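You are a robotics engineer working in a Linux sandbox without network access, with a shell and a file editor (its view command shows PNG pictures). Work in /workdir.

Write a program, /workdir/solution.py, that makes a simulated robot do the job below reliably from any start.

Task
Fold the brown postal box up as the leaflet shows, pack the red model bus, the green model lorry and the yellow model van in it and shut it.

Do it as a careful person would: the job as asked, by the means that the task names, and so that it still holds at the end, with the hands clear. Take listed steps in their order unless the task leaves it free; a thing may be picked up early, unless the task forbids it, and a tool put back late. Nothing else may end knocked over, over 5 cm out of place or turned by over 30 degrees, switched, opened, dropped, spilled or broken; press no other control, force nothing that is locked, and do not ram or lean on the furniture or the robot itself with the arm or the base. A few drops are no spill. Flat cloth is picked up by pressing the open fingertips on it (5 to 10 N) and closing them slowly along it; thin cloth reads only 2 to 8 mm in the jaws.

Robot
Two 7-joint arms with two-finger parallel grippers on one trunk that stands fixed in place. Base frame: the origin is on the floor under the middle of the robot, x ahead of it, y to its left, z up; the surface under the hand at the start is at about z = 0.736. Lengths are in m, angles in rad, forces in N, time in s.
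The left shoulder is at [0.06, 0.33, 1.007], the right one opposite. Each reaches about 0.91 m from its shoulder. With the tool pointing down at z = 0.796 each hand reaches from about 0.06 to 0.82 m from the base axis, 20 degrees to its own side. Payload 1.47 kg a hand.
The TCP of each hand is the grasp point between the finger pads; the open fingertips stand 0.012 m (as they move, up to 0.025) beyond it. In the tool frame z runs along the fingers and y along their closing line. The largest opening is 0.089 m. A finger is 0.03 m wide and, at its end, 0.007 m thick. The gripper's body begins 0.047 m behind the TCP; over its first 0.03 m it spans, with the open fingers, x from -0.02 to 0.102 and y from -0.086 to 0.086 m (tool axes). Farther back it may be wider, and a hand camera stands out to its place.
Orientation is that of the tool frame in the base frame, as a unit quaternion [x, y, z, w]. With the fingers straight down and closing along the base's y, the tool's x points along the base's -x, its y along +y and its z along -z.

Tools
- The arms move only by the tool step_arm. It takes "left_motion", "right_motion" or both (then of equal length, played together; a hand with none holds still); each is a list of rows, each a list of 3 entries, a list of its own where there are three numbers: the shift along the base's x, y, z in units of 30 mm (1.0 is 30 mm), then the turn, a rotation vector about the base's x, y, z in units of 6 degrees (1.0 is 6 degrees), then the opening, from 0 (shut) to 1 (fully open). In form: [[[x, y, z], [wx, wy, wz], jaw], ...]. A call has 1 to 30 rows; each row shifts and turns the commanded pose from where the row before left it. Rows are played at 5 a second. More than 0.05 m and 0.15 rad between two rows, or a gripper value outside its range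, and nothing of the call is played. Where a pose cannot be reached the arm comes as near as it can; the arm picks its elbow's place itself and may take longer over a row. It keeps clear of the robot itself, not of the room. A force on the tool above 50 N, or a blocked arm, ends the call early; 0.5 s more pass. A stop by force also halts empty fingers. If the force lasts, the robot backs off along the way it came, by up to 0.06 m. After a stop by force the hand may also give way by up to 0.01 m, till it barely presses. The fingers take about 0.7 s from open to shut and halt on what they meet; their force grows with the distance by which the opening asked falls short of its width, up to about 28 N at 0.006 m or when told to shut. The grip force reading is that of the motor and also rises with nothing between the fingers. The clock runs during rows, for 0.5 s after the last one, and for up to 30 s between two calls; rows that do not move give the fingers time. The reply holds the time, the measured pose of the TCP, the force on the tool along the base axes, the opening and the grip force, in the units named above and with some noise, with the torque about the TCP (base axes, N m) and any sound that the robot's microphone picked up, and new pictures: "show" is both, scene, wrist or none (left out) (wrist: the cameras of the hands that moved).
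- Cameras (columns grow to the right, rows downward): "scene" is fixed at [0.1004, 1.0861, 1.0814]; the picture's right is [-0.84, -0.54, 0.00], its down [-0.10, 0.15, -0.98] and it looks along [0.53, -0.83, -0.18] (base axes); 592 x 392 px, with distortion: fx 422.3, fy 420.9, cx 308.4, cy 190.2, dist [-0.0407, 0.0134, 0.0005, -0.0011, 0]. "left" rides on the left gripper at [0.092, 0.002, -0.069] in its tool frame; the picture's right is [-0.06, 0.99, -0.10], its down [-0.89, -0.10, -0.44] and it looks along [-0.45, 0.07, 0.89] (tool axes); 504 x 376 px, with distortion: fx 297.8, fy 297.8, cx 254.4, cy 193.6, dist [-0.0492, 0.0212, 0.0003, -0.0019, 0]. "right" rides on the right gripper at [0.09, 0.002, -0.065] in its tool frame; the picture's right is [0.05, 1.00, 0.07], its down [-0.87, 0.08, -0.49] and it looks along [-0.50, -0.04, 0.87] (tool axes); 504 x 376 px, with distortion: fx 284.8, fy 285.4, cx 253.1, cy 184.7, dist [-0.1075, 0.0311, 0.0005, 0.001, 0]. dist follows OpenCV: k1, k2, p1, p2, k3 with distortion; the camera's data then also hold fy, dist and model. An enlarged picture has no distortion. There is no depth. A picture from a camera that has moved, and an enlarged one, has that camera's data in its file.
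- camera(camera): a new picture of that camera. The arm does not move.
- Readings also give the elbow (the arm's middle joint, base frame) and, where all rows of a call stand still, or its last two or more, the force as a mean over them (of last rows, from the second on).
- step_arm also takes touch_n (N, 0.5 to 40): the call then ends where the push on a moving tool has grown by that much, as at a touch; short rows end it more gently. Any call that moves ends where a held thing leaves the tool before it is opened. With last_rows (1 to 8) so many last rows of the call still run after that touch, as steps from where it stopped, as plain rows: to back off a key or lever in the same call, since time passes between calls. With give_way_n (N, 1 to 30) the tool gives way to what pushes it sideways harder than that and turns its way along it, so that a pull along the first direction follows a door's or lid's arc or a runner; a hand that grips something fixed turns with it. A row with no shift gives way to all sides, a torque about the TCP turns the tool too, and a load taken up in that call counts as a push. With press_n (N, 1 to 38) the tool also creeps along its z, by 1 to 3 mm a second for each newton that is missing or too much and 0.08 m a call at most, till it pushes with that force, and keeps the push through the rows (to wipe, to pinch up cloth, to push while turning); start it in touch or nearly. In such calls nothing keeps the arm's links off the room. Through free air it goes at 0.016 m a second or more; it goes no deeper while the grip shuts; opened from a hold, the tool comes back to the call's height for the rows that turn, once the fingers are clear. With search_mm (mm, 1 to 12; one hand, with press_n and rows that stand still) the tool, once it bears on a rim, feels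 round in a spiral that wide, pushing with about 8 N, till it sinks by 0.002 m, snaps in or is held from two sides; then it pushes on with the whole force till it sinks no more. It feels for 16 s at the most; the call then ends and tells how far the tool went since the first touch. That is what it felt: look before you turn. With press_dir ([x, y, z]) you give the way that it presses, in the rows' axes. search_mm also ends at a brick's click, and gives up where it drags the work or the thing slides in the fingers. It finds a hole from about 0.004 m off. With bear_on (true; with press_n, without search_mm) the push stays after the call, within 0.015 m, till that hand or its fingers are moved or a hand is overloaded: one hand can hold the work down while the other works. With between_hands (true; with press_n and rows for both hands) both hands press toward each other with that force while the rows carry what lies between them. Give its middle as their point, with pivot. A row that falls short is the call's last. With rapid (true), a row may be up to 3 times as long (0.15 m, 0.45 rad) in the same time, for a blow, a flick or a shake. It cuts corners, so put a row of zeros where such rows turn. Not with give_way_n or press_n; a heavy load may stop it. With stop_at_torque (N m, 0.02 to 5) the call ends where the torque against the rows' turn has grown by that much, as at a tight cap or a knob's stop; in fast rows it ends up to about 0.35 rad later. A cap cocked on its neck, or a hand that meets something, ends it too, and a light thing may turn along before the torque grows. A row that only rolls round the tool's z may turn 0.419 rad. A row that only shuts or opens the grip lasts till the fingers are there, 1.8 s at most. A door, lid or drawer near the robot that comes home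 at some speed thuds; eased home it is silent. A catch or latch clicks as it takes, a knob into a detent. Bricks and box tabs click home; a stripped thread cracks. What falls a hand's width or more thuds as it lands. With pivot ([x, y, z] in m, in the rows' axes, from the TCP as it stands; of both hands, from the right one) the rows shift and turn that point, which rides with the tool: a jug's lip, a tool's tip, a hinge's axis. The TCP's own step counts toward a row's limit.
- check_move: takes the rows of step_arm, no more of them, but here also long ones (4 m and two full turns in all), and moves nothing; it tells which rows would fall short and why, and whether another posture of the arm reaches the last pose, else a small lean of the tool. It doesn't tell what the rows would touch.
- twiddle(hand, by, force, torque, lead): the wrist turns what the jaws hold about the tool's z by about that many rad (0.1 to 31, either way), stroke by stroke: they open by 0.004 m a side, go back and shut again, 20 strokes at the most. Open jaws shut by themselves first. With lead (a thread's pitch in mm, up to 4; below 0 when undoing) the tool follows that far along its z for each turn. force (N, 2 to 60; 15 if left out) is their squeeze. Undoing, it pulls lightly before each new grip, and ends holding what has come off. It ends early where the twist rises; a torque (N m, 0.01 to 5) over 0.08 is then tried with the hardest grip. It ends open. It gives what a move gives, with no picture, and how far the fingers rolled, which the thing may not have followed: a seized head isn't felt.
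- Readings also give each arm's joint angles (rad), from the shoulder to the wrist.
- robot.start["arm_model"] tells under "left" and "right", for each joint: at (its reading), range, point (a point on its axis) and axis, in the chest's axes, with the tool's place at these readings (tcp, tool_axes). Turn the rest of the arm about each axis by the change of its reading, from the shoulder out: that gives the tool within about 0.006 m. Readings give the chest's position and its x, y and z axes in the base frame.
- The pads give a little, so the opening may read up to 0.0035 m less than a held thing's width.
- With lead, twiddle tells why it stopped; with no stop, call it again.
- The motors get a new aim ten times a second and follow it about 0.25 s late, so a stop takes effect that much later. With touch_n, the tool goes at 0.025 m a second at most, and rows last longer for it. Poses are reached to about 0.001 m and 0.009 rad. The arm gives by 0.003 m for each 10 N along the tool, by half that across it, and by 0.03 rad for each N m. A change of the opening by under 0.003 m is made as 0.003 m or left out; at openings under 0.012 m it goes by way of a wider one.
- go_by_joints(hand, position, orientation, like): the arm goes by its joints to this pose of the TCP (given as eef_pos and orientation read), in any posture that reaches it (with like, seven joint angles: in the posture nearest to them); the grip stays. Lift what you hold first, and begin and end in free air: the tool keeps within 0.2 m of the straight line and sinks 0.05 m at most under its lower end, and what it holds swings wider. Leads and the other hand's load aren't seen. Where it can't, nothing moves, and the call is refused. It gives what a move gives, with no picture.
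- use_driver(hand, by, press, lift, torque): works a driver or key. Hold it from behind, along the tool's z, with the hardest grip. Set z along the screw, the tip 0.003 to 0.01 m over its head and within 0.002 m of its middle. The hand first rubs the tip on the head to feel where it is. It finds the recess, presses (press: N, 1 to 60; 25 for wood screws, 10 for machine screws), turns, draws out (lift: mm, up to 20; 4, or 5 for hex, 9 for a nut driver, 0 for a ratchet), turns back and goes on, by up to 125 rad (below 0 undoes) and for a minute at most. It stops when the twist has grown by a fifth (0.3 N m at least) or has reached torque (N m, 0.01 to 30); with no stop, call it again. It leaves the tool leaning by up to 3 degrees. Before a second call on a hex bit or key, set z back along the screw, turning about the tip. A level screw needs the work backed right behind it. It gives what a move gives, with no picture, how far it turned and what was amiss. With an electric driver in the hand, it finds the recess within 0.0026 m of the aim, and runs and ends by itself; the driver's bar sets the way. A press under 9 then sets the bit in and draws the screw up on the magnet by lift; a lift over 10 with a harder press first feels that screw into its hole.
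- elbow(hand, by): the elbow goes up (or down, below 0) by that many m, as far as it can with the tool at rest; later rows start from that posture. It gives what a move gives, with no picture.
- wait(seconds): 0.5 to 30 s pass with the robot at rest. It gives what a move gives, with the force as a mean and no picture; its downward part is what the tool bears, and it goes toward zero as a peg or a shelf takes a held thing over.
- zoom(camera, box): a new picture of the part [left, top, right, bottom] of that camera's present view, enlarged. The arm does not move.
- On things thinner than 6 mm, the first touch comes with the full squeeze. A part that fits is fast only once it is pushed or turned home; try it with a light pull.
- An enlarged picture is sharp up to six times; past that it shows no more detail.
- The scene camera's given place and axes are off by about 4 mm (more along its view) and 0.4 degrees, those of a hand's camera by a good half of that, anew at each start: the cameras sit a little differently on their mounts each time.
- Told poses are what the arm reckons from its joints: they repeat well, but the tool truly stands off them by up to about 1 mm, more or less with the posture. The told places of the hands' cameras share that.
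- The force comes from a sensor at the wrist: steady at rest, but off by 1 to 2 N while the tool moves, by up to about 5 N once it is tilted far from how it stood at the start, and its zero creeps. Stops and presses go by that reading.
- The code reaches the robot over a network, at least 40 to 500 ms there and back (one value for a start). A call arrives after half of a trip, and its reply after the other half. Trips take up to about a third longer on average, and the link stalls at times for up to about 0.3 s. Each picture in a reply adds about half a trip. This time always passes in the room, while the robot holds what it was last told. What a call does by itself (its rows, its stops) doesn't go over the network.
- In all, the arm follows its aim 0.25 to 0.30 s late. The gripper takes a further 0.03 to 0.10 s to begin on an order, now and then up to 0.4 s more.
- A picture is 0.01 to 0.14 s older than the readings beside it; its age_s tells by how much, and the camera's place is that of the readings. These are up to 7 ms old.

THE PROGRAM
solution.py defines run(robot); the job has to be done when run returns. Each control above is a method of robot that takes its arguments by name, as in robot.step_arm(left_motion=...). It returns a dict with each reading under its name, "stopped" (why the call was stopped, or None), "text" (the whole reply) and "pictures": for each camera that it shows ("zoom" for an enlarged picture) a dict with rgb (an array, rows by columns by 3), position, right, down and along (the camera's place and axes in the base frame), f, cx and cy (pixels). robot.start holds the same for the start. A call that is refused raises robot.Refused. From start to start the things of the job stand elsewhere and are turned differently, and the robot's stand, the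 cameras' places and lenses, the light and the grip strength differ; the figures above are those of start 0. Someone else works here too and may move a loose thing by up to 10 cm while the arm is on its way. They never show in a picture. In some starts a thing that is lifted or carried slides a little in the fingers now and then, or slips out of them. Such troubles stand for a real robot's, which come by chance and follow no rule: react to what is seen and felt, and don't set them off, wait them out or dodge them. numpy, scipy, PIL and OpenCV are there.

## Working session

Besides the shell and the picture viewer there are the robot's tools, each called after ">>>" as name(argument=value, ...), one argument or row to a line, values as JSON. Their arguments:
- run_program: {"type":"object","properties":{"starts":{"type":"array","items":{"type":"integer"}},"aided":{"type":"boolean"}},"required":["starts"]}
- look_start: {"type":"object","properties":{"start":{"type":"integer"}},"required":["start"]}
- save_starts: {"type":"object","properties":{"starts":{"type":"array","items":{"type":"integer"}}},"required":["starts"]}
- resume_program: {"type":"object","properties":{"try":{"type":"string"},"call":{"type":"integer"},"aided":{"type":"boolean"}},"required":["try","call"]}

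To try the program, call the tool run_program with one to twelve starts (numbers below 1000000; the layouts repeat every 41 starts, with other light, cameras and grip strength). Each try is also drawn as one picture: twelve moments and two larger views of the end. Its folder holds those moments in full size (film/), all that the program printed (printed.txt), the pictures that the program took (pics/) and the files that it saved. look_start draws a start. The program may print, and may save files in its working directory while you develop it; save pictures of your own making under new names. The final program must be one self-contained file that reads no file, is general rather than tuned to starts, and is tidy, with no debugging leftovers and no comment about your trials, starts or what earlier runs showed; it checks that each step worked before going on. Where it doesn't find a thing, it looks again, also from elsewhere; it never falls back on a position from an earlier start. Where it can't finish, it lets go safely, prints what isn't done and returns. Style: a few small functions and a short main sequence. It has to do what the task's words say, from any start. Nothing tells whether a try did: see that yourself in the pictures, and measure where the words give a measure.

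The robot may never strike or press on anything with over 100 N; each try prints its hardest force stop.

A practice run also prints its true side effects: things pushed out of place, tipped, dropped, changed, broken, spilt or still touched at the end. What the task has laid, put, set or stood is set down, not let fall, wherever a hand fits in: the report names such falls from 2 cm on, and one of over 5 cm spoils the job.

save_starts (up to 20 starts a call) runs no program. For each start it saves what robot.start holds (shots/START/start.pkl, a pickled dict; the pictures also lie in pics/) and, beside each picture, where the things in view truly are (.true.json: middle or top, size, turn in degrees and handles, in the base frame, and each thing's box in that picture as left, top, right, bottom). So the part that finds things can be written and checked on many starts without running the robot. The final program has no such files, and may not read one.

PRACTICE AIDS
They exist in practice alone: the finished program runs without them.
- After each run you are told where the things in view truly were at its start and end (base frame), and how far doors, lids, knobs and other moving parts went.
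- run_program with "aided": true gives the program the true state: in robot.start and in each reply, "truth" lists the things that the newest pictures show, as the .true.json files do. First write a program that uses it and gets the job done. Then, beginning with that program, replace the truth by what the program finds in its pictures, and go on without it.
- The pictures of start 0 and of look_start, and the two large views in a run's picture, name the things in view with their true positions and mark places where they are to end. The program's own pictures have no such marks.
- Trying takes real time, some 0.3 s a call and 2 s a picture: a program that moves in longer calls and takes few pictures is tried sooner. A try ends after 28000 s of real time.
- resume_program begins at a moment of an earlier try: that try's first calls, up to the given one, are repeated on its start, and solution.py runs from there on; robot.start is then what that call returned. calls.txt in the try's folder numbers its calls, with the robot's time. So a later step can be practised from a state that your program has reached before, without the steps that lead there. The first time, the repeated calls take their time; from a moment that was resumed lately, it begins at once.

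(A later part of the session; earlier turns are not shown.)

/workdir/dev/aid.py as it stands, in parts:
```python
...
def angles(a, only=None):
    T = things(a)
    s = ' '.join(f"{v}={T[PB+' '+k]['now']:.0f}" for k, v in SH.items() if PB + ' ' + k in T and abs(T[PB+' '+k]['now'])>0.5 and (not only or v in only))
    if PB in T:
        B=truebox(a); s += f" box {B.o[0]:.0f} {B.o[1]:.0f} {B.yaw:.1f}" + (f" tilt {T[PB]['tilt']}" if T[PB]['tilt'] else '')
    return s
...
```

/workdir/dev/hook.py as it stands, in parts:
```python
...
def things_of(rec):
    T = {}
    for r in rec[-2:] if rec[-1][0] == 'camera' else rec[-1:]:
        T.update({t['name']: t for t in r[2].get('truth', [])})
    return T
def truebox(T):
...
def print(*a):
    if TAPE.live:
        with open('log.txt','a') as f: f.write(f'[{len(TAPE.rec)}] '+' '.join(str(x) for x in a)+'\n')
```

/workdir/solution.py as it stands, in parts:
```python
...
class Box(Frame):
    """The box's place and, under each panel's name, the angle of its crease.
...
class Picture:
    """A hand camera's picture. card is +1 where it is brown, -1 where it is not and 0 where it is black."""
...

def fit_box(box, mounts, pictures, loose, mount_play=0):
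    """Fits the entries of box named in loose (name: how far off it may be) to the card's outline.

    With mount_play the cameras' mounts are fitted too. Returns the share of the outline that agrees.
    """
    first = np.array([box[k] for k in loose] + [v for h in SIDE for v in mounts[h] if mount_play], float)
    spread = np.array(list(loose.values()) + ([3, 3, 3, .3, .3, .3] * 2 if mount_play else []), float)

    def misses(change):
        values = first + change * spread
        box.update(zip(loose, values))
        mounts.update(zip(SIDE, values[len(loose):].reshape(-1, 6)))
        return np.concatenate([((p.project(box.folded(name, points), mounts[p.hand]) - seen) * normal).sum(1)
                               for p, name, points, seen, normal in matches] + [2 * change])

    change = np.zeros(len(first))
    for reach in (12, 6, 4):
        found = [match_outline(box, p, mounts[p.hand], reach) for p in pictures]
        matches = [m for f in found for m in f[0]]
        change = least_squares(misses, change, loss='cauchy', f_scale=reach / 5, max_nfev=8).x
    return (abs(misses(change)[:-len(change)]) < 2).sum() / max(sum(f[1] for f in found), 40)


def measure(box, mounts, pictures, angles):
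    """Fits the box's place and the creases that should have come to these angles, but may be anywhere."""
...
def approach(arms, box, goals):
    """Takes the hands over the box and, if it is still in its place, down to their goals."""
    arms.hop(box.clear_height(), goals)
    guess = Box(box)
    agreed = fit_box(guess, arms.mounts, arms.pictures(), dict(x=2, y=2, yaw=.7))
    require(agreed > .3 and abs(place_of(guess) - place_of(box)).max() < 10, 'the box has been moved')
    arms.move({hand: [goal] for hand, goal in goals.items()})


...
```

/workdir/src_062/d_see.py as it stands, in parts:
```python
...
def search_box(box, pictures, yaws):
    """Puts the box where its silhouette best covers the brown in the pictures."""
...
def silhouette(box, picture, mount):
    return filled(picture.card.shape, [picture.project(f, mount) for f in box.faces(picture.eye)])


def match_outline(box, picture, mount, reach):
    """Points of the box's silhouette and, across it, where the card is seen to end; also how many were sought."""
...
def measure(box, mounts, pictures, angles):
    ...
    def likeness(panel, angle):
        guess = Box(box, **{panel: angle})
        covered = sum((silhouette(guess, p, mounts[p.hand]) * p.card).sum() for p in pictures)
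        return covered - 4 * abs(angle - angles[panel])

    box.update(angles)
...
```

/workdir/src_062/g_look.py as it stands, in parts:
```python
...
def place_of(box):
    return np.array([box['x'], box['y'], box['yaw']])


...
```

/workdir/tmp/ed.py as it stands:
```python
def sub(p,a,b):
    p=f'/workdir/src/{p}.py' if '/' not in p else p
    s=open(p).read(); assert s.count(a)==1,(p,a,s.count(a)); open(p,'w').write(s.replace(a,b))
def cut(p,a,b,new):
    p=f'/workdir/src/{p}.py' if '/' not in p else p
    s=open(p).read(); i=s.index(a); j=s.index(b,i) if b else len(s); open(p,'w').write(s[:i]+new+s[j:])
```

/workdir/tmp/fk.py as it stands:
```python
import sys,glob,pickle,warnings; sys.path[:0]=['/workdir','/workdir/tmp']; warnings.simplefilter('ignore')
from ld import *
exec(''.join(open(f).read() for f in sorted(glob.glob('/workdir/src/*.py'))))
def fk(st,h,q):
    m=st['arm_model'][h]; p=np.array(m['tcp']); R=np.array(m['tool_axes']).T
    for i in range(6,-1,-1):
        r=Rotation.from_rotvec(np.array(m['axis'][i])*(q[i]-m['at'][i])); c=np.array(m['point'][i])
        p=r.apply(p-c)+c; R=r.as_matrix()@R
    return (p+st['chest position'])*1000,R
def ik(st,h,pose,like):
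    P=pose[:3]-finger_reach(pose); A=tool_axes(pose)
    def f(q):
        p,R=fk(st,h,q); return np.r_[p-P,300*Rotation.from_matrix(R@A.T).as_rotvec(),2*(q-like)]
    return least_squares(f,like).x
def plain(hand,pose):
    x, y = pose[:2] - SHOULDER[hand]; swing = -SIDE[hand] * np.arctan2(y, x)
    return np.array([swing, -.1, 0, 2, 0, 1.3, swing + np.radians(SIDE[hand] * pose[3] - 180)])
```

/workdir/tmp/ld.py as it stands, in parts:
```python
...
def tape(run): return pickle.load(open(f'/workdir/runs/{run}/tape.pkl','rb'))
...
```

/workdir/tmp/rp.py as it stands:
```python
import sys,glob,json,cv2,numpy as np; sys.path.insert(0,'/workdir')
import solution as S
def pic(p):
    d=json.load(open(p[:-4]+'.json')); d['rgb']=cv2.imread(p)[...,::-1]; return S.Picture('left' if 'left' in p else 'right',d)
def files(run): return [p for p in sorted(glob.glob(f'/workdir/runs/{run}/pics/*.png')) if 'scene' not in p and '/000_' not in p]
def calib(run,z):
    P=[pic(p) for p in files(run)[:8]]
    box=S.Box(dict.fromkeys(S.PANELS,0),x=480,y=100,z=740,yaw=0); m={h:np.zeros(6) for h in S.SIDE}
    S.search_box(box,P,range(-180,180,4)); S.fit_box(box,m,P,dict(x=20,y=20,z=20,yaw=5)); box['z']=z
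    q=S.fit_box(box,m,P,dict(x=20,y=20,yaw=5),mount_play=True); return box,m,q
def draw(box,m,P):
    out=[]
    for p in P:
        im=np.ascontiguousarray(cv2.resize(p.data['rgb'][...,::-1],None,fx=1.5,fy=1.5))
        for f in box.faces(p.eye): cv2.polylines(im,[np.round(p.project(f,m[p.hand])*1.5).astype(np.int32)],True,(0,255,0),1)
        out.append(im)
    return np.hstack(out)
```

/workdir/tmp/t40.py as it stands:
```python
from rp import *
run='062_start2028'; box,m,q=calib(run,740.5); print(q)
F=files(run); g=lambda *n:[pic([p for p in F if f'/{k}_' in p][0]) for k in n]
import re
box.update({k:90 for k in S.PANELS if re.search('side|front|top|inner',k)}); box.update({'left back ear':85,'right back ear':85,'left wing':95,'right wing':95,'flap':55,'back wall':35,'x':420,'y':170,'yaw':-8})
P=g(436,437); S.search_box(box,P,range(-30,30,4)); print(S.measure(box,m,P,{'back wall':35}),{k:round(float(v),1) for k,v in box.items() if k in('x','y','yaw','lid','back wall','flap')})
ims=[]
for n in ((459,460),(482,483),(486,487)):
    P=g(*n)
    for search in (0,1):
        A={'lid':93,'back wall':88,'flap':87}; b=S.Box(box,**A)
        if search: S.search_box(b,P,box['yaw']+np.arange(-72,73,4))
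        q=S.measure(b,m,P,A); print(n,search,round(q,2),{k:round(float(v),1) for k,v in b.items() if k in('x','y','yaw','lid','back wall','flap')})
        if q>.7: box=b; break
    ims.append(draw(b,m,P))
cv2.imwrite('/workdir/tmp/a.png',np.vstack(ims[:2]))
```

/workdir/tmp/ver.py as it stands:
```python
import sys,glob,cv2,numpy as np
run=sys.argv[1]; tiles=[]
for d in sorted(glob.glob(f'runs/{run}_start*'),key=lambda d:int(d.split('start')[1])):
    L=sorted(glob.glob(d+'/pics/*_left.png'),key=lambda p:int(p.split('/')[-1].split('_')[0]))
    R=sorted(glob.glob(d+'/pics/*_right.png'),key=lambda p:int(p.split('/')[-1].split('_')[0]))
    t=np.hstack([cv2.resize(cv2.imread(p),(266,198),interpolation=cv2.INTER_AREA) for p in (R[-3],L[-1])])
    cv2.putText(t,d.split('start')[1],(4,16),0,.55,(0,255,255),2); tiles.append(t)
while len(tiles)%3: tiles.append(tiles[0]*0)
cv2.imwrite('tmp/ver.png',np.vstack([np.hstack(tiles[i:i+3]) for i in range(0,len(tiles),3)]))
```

View /workdir/tmp/a.png

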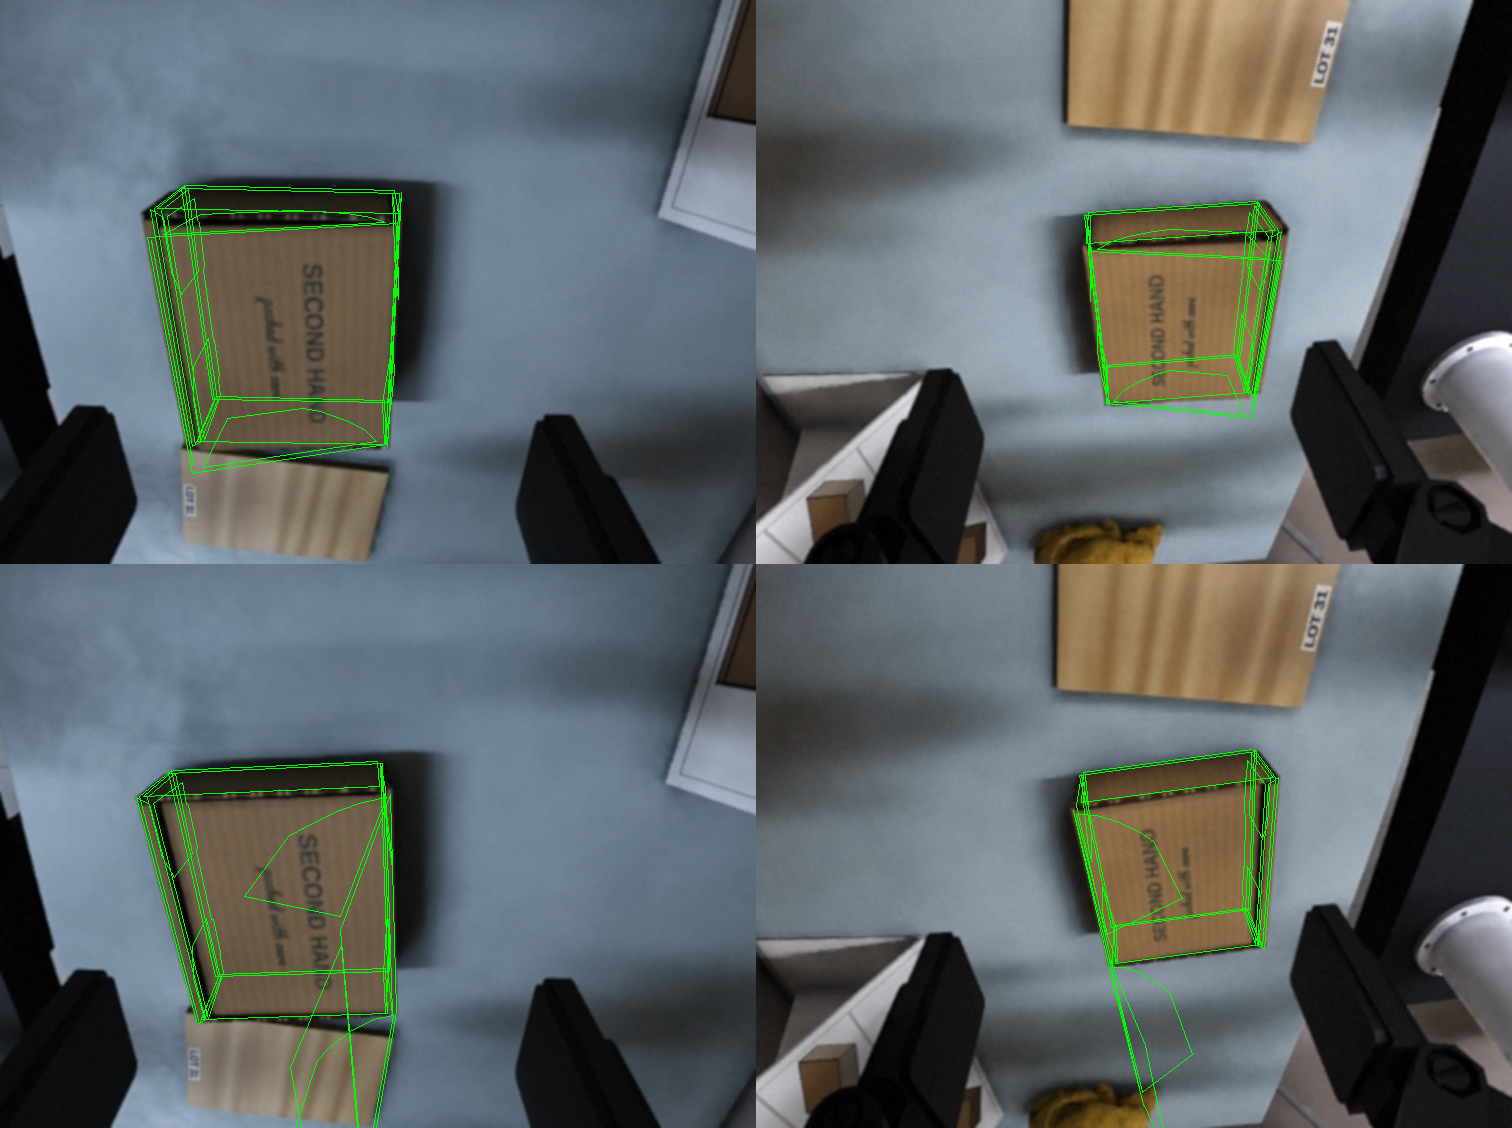

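```bash
cd /workdir; cat tmp/t24.py | head -30; nproc; cat > tmp/t41.py <<'EOF'
import sys,glob,pickle,numpy as np,os
os.environ['OMP_NUM_THREADS']='1'
sys.path.insert(0,'/workdir/tmp')
import cv2; cv2.setNumThreads(1)
import dsol as S
from multiprocessing import Pool
def one(d):
    start,rec=pickle.load(open(d+'/tape.pkl','rb')); marks,_=pickle.load(open(d+'/marks.pkl','rb')); out=[]
    for kind,box,p,mounts,n in marks:
        if kind!='look' or not p or not p[0]: continue
        A=p[0]; c=[i for i in range(n,min(n+8,len(rec))) if rec[i][0]=='camera'][:2]
        if len(c)<2: continue
        P=[S.Picture(rec[i][1]['camera'],rec[i][2]['pictures'][rec[i][1]['camera']]) for i in c]
        t=S.truebox(S.things_of(rec[:c[1]+1]))
        a=S.Box(box); qa=S.measure(a,dict(mounts),P,A)
        b=S.Box(box,**A)
        for _ in range(2): qb=S.fit_box(b,dict(mounts),P,dict(dict.fromkeys(A,10),x=10,y=10,yaw=4))
        out.append((os.path.basename(d),n,A,dict(a),qa,dict(b),qb,t))
    return out
if __name__=='__main__':
    D=[d for r in ('053','055','056') for d in glob.glob(f'/workdir/runs/{r}_*') if os.path.exists(d+'/marks.pkl')]
    with Pool(4) as p: R=sum(p.map(one,D,1),[])
    pickle.dump(R,open('/workdir/tmp/looks.pkl','wb')); print(len(R))
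EOF
cp solution.py tmp/final.py; ./mk2 0; cp solution.py tmp/dsol.py; ./mk2 final; cmp solution.py tmp/final.py; time python3 tmp/t41.py
```

```text
exec(open('/workdir/tmp/fk.py').read())
# overlay of looks: args run:call ...
ims=[]
for a in sys.argv[1:]:
    run,c=a.split(':'); d=run.replace('_','_start'); st,rec=tape(d); marks,_=pickle.load(open(f'/workdir/runs/{d}/marks.pkl','rb'))
    m=[m for m in marks if m[4]<int(c)][-1]; P=[Picture(k['camera'],x['pictures'][k['camera']]) for n,k,x in rec[m[4]:] if n=='camera'][:2]
    b=Box(m[1])
    if m[0]=='look':
        ang=m[2][0] if m[2] else {}
        q=measure(b,m[3],P,ang); print(a,round(q,2),(place_of(b)-place_of(m[1])).round(1),{k:round(b[k]) for k in ang})
    else:
        q=fit_box(b,m[3],P,dict(x=2,y=2,yaw=.7)); print(a,'glance',round(q,2),(place_of(b)-place_of(m[1])).round(1))
    for p in P:
        im=np.array(p.data['rgb']).copy()
        cs=cv2.findContours(silhouette(b,p,m[3][p.hand]),cv2.RETR_LIST,cv2.CHAIN_APPROX_NONE)[0]; cv2.drawContours(im,cs,-1,(0,255,255),1); ims.append(im)
mont(ims,2)
2
312
real	8m13.003s
user	15m39.147s
sys	0m1.362s
```

```bash
cd /workdir; cat > tmp/t42.py <<'EOF'
import pickle,numpy as np
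R=pickle.load(open('/workdir/tmp/looks.pkl','rb'))
for d,n,A,a,qa,b,qb,t in R:
    dif=[k for k in A if abs(a[k]-b[k])>8]
    if dif and qb>qa-.06 or 'lid' in A:
        print(d[:3],d[9:],n,f'{qa:.2f} {qb:.2f}',' '.join(f"{k}: {a[k]:.0f}|{b[k]:.0f}/{t.get(k,np.nan):.0f}" for k in (dif or ['lid'])), *( [f"dx {a['x']-t['x']:.0f}|{b['x']-t['x']:.0f}"] if 'x' in t else []))
print(np.percentile([r[4] for r in R],[0,2,10,50]))
EOF
python3 tmp/t42.py
```

```text
053 154 206 0.79 0.95 inner wall: 95|30/92 dx 0|1
053 154 296 0.88 0.89 right wing: 79|95/98 dx -13|-13
053 60 201 0.85 0.89 wall top: 10|90/86 inner wall: 109|93/93 dx 0|0
053 60 492 0.81 0.84 lid: 95|95/93 dx -1|-1
053 125 180 0.97 0.97 wall top: 86|168/86 inner wall: 95|37/93 dx -1|-1
053 125 448 0.78 0.79 lid: 97|100/92 dx -1|-1
053 59 484 0.86 0.88 lid: 96|96/93 dx -1|-1
053 41 175 0.92 0.93 inner wall: 98|33/94 dx -1|-1
053 41 402 0.10 0.06 back wall: -18|20/27 dx -6|-23
053 41 532 0.91 0.65 lid: 51|156/53 flap: -22|87/-22 dx 1|1
053 41 552 0.04 0.06 lid: 85|100/54 back wall: 91|100/52 flap: -4|87/-49 dx 59|69
053 44 286 0.87 0.93 left wing: 83|94/nan dx -0|-0
053 44 301 0.86 0.92 left wing: 83|93/nan dx -0|-0
055 195 210 0.83 0.96 wall top: 115|172/87 inner wall: 96|28/92 dx -0|-1
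055 195 418 0.89 0.90 lid: 95|96/93 dx -1|-1
056 42 270 0.93 0.97 left wing: 85|97/nan dx 1|1
056 42 407 0.83 0.81 lid: 95|94/92 dx 0|0
056 85 412 0.95 0.95 lid: 96|96/93 dx -2|-2
056 43 191 0.79 0.82 wall top: 113|88/86 dx -0|-0
056 43 398 0.92 0.91 lid: 96|96/93 dx -1|-1
056 101 290 0.92 0.92 right wing: 175|99/nan dx -14|-14
056 101 403 0.81 0.81 lid: 96|100/92 dx -0|-1
056 123 175 0.92 0.93 wall top: 97|126/86 inner wall: 95|69/93 dx -1|-1
056 123 418 0.95 0.95 lid: 96|96/93 dx -2|-3
056 76 220 0.94 0.96 wall top: 114|122/86 inner wall: 98|89/93 dx 1|1
056 76 427 0.83 0.83 lid: 96|96/92 dx -1|-1
056 104 419 0.98 0.96 lid: 96|96/93 dx -0|-1
056 152 172 0.95 0.94 wall top: 64|89/87 dx 0|0
056 152 489 0.91 0.92 lid: 95|95/93 dx -0|-0
056 65 365 0.96 0.96 lid: 96|96/93 dx -1|-2
056 52 219 0.98 0.99 wall top: 118|152/87 inner wall: 92|43/92 dx -0|-0
056 52 430 0.97 0.97 lid: 94|94/92 dx -2|-2
[0.03957784 0.80861583 0.85613789 0.93294356]
```

```bash
cd /workdir; cat > tmp/newm.py <<'EOF'
def make(S, first=True, w=2):
    np=S.np
    def measure(box, mounts, pictures, angles):
        def likeness(panel, angle):
            guess = S.Box(box, **{panel: angle})
            covered = sum((S.silhouette(guess, p, mounts[p.hand]) * np.minimum(p.card, w * p.card)).sum() for p in pictures)
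            return covered - 4 * abs(angle - angles[panel])
        box.update(angles)
        if first: S.fit_box(box, mounts, pictures, dict(x=10, y=10, yaw=4))
        for _ in range(2):
            for panel in [*angles] * 2:
                box[panel] = max(range(-35, 100, 10), key=lambda angle: likeness(panel, angle))
            agreed = S.fit_box(box, mounts, pictures, dict(dict.fromkeys(angles, 10), x=10, y=10, yaw=4))
        return agreed
    return measure
EOF
cd tmp; python3 - <<'EOF'
s=open('t40.py').read()
head,tail=s.split('ims=[]')
open('t43.py','w').write(head+'''
import newm
box['x']-=5
for first,w in ((0,1),(1,1),(0,2),(1,2),(0,3),(1,3)):
  bx=box
  for n in ((459,460),(482,483),(486,487)):
    P=g(*n); A={'lid':93,'back wall':88,'flap':87}; b=S.Box(bx,**A)
    q=newm.make(S,first,w)(b,m,P,A); print(first,w,n,round(q,2),{k:round(float(v),1) for k,v in b.items() if k in('x','y','yaw','lid','back wall','flap')})
    if q>.7: bx=b
''')
EOF
python3 t43.py
```

```text
0.9973661106233538
0.8176100628930818 {'back wall': 33.7, 'lid': 0.0, 'flap': 55.0, 'x': 432.3, 'y': 180.9, 'yaw': -0.2}
0 1 (459, 460) 0.73 {'back wall': 94.4, 'lid': 71.8, 'flap': 79.3, 'x': 423.3, 'y': 179.3, 'yaw': -0.2}
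0 1 (482, 483) 0.51 {'back wall': 88.4, 'lid': 10.9, 'flap': 44.8, 'x': 413.3, 'y': 169.5, 'yaw': 4.0}
0 1 (486, 487) 0.8 {'back wall': 85.6, 'lid': 96.3, 'flap': 85.0, 'x': 413.2, 'y': 169.6, 'yaw': 3.7}
1 1 (459, 460) 0.65 {'back wall': 87.1, 'lid': 32.7, 'flap': 95.1, 'x': 417.4, 'y': 178.9, 'yaw': -0.1}
1 1 (482, 483) 0.53 {'back wall': 88.4, 'lid': 10.9, 'flap': 44.8, 'x': 413.3, 'y': 170.0, 'yaw': 3.9}
1 1 (486, 487) 0.77 {'back wall': 86.8, 'lid': 95.1, 'flap': 85.0, 'x': 413.1, 'y': 169.8, 'yaw': 3.2}
0 2 (459, 460) 0.91 {'back wall': 85.2, 'lid': 92.0, 'flap': 85.0, 'x': 417.5, 'y': 178.6, 'yaw': -0.2}
0 2 (482, 483) 0.85 {'back wall': 85.7, 'lid': 96.6, 'flap': 85.0, 'x': 413.3, 'y': 170.1, 'yaw': 4.0}
0 2 (486, 487) 0.77 {'back wall': 87.1, 'lid': 94.8, 'flap': 85.0, 'x': 413.2, 'y': 169.7, 'yaw': 3.2}
1 2 (459, 460) 0.88 {'back wall': 85.4, 'lid': 91.7, 'flap': 85.0, 'x': 417.8, 'y': 178.4, 'yaw': -0.1}
1 2 (482, 483) 0.84 {'back wall': 85.8, 'lid': 96.5, 'flap': 85.0, 'x': 413.3, 'y': 170.0, 'yaw': 4.1}
1 2 (486, 487) 0.78 {'back wall': 87.0, 'lid': 95.1, 'flap': 85.0, 'x': 413.2, 'y': 169.8, 'yaw': 3.2}
0 3 (459, 460) 0.91 {'back wall': 85.2, 'lid': 92.0, 'flap': 85.0, 'x': 417.5, 'y': 178.6, 'yaw': -0.2}
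0 3 (482, 483) 0.85 {'back wall': 85.8, 'lid': 96.6, 'flap': 85.0, 'x': 413.2, 'y': 170.2, 'yaw': 4.0}
0 3 (486, 487) 0.78 {'back wall': 87.0, 'lid': 94.9, 'flap': 85.0, 'x': 413.2, 'y': 169.7, 'yaw': 3.2}
1 3 (459, 460) 0.88 {'back wall': 85.4, 'lid': 91.7, 'flap': 85.0, 'x': 417.8, 'y': 178.4, 'yaw': -0.1}
1 3 (482, 483) 0.84 {'back wall': 85.8, 'lid': 96.5, 'flap': 85.0, 'x': 413.3, 'y': 170.0, 'yaw': 4.1}
1 3 (486, 487) 0.78 {'back wall': 87.0, 'lid': 95.1, 'flap': 85.0, 'x': 413.2, 'y': 169.8, 'yaw': 3.2}
```

```bash
cd /workdir; python3 - <<'EOF'
s=open('tmp/t41.py').read()
i=s.index("        a=S.Box(box); qa"); j=s.index("        out.append")
s=s[:i]+"        import newm; b=S.Box(box); qb=newm.make(S,False,2)(b,dict(mounts),P,A); a,qa=b,qb\n"+s[j:]
open('tmp/t44.py','w').write(s.replace('looks.pkl','looks2.pkl').replace('Pool(4)','Pool(2)'))
EOF
time python3 tmp/t44.py; python3 - <<'EOF'
import pickle,numpy as np
R=pickle.load(open('/workdir/tmp/looks.pkl','rb')); N={(r[0],r[1]):r for r in pickle.load(open('/workdir/tmp/looks2.pkl','rb'))}
for d,n,A,a,qa,_,_,t in R:
    b,qb=N[d,n][5:7]
    dif=[k for k in [*A,'x','y','yaw'] if abs(a[k]-b[k])>(5 if k in A else 1)]
    if dif: print(d[:3],d[9:],n,f'{qa:.2f} {qb:.2f}',' '.join(f"{k}: {a[k]:.0f}|{b[k]:.0f}/{t.get(k,np.nan):.0f}" for k in dif))
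EOF
```

```text
312
053 60 201 0.85 0.89 wall top: 10|86/86 inner wall: 109|95/93
053 41 402 0.10 0.06 back wall: -18|-38/27 x: 503|499/509 y: 145|152/117 yaw: -15|-16/-41
053 44 286 0.87 0.92 left wing: 83|94/nan
056 76 220 0.94 0.96 wall top: 114|120/86 inner wall: 98|92/93
real	5m27.854s
user	10m16.796s
sys	0m1.242s
```

```bash
cd /workdir; python3 - <<'EOF'
import sys; sys.path.insert(0,'tmp')
from ed import *
sub('d_see', """        guess = Box(box, **{panel: angle})
        covered = sum((silhouette(guess, p, mounts[p.hand]) * p.card).sum() for p in pictures)
""", """        guess = Box(box, **{panel: angle})
        # Other things are brown too, so brown speaks less for a guess than any other colour speaks against it.
        covered = sum((silhouette(guess, p, mounts[p.hand]) * np.minimum(p.card, 2 * p.card)).sum() for p in pictures)
""")
EOF
./mk2 final; cat > tmp/mv.py <<'EOF'
import sys,glob,json,cv2,numpy as np
T=[]
for run in sys.argv[1:]:
    L=[p for p in sorted(glob.glob(f'/workdir/runs/{run}/pics/*_left.png'))][5:]
    n=[int(p.split('/')[-1][:3]) for p in L]
    for i in range(len(L)-3):
        if n[i+1]-n[i]<7 and n[i+2]-n[i+1]<7 and (i==0 or n[i]-n[i-1]>=7):
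            print(run,n[i:i+5])
            for p in L[i:i+4]:
                t=cv2.resize(cv2.imread(p),(378,282),interpolation=cv2.INTER_AREA); cv2.putText(t,run[9:]+' '+p.split('/')[-1][:3]+str(np.round(json.load(open(p[:-3]+'json'))['position'],2)),(4,16),0,.5,(0,255,255),1); T.append(t)
cv2.imwrite('/workdir/tmp/a.png',np.vstack([np.hstack(T[i:i+4]) for i in range(0,len(T),4)]))
EOF
python3 tmp/mv.py 062_start2010 062_start2012
```

```text
062_start2010 [219, 224, 228, 232, 237]
062_start2010 [361, 366, 372, 392, 412]
062_start2012 [364, 368, 373, 377, 383]
```

View /workdir/tmp/a.png

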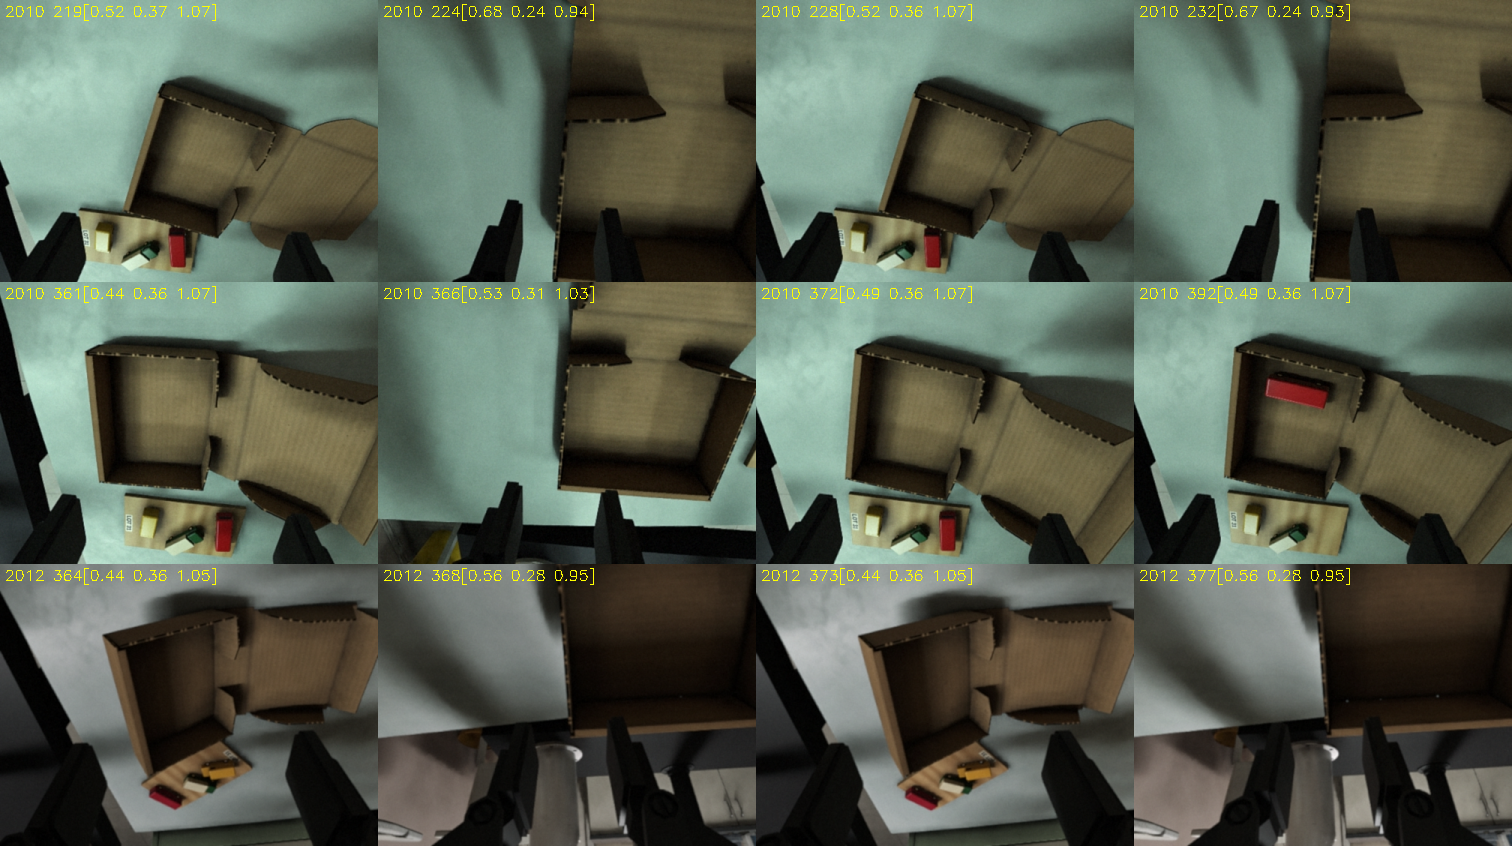

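```bash
cd /workdir/tmp; cat > t45.py <<'EOF'
from rp import *
import re
ims=[]
for run,z,st,pairs in (('062_start2010',747.5,dict(x=520,y=170,yaw=-20),((219,224),(228,232),(237,None))),('062_start2012',736.5,{'x':380,'y':170,'yaw':20,'floor':-35,'back wall':35,'left wing':95,'right wing':95,'flap':55},((364,368),(373,377)))):
    box,m,q=calib(run,z); print(run,q,{h:v.round(1) for h,v in m.items()})
    F=files(run); num=[int(p.split('/')[-1][:3]) for p in F]
    g=lambda n:[pic(F[num.index(n)]),pic(F[num.index(n)+1])]
    box.update({k:90 for k in S.PANELS if re.search('side|front|top|inner',k)}); box.update({'left back ear':85,'right back ear':85}); box.update(st)
    for a,b in pairs:
        b=b or num[num.index(a)+2]
        P=g(a); S.search_box(box,P,box['yaw']+np.arange(-12,13,4)); q=S.measure(box,m,P,{'floor':-35,'flap':55} if box['floor'] else {})
        G=S.Box(box); P=g(b); qq=S.fit_box(G,m,P,dict(x=2,y=2,yaw=.7))
        print(a,round(q,2),S.place_of(box).round(1),b,round(qq,2),(S.place_of(G)-S.place_of(box)).round(1),[(S.match_outline(G,p,m[p.hand],4)[1],sum(len(x[2]) for x in S.match_outline(G,p,m[p.hand],4)[0])) for p in P])
        ims.append(draw(box,m,P))
cv2.imwrite('/workdir/tmp/a.png',np.vstack([ims[0],ims[3]]))
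EOF
python3 t45.py
```

```text
062_start2010 0.9983700081499592 {'left': array([0.8, 1.6, 1.7, 0.1, 0.1, 0.2]), 'right': array([-1.7, -1.8, -4.1, -0.3,  0. ,  0.1])}
219 0.84 [531.5 182.9 -15.1] 224 0.28 [ 1.7 -1.2  0.1] [(np.int64(11), 11), (np.int64(0), 0)]
228 0.81 [531.3 183.7 -15.3] 232 0.28 [ 1.5 -1.4  0. ] [(np.int64(10), 10), (np.int64(0), 0)]
237 0.82 [531.4 183.1 -15.1] 241 0.45 [ 1.2 -0.7 -0.1] [(np.int64(11), 11), (np.int64(0), 0)]
062_start2012 0.9988776655443322 {'left': array([ 2.3, -0. ,  1.2, -0.1, -0.1, -0.1]), 'right': array([ 1. ,  0. , -0.1, -0. ,  0.1, -0.5])}
364 0.94 [3.971e+02 1.952e+02 3.000e-01] 368 0.3 [ 1.8  0.  -0.1] [(np.int64(12), 12), (np.int64(0), 0)]
373 0.95 [3.972e+02 1.950e+02 2.000e-01] 377 0.5 [ 1.5  0.  -0.1] [(np.int64(20), 20), (np.int64(0), 0)]
```

View /workdir/tmp/a.png

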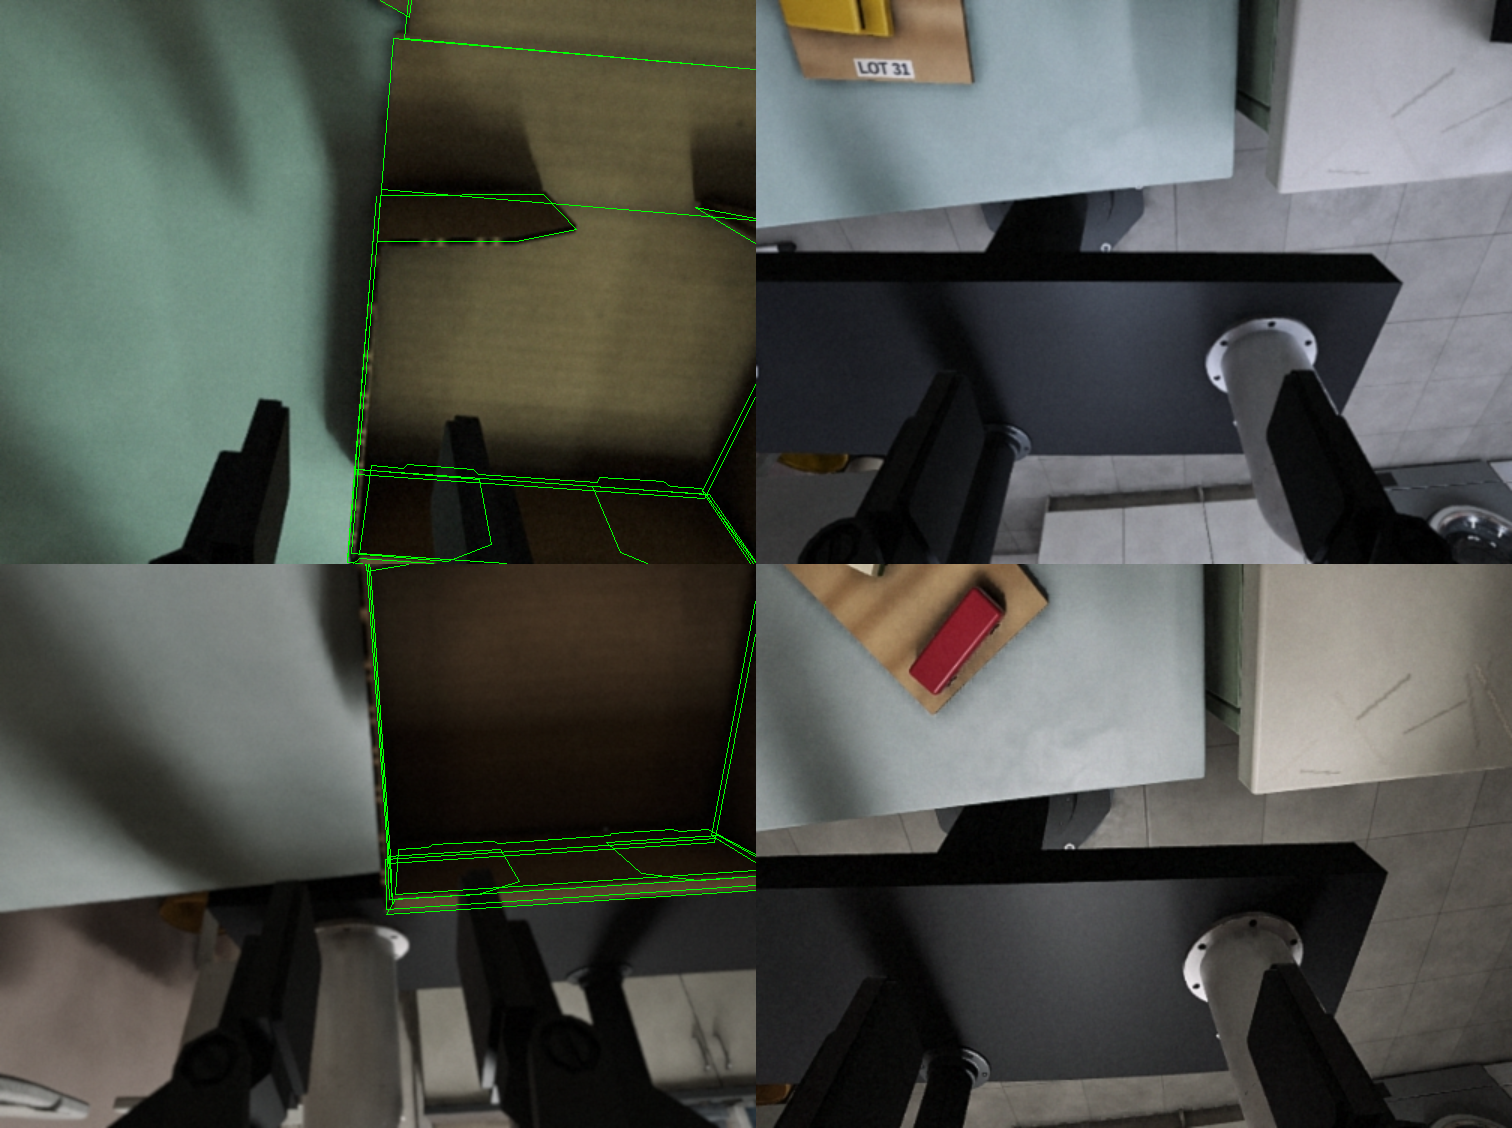

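```bash
cd /workdir; python3 - <<'EOF'
import sys; sys.path.insert(0,'tmp')
from ed import *
sub('d_see', "def fit_box(box, mounts, pictures, loose, mount_play=0):", "def fit_box(box, mounts, pictures, loose, mount_play=False, trust=0):")
sub('d_see', """Returns the share of the outline that agrees.
""", """Returns the share of the outline that agrees;
    if too little of it is in sight, what is lacking counts by the share trust.
""")
sub('d_see', """    return (abs(misses(change)[:-len(change)]) < 2).sum() / max(sum(f[1] for f in found), 40)
""", """    agreeing, sought = (abs(misses(change)[:-len(change)]) < 2).sum(), sum(f[1] for f in found)
    lacking = max(40 - sought, 0)
    return (agreeing + trust * lacking) / (sought + lacking)
""")
sub('g_look', "dict(x=2, y=2, yaw=.7))", "dict(x=2, y=2, yaw=.7), trust=.5)")
EOF
./mk2 final && awk 'length>120' solution.py; cp -r src src_063; cd tmp; python3 t45.py | cut -c1-60 | head -3; python3 t40.py
```

```text
062_start2010 0.9983700081499592 {'left': array([0.8, 1.6, 1
219 0.84 [531.5 182.9 -15.1] 224 0.28 [ 1.7 -1.2  0.1] [(np.
228 0.81 [531.3 183.7 -15.3] 232 0.28 [ 1.5 -1.4  0. ] [(np.
0.9973661106233538
0.8176100628930818 {'back wall': 33.7, 'lid': 0.0, 'flap': 55.0, 'x': 432.3, 'y': 180.9, 'yaw': -0.2}
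(459, 460) 0 0.91 {'back wall': 85.3, 'lid': 91.9, 'flap': 85.0, 'x': 417.6, 'y': 178.2, 'yaw': -0.1}
(482, 483) 0 0.85 {'back wall': 85.5, 'lid': 96.8, 'flap': 85.0, 'x': 413.1, 'y': 170.0, 'yaw': 4.0}
(486, 487) 0 0.78 {'back wall': 87.2, 'lid': 94.8, 'flap': 85.0, 'x': 413.3, 'y': 169.8, 'yaw': 3.3}
```

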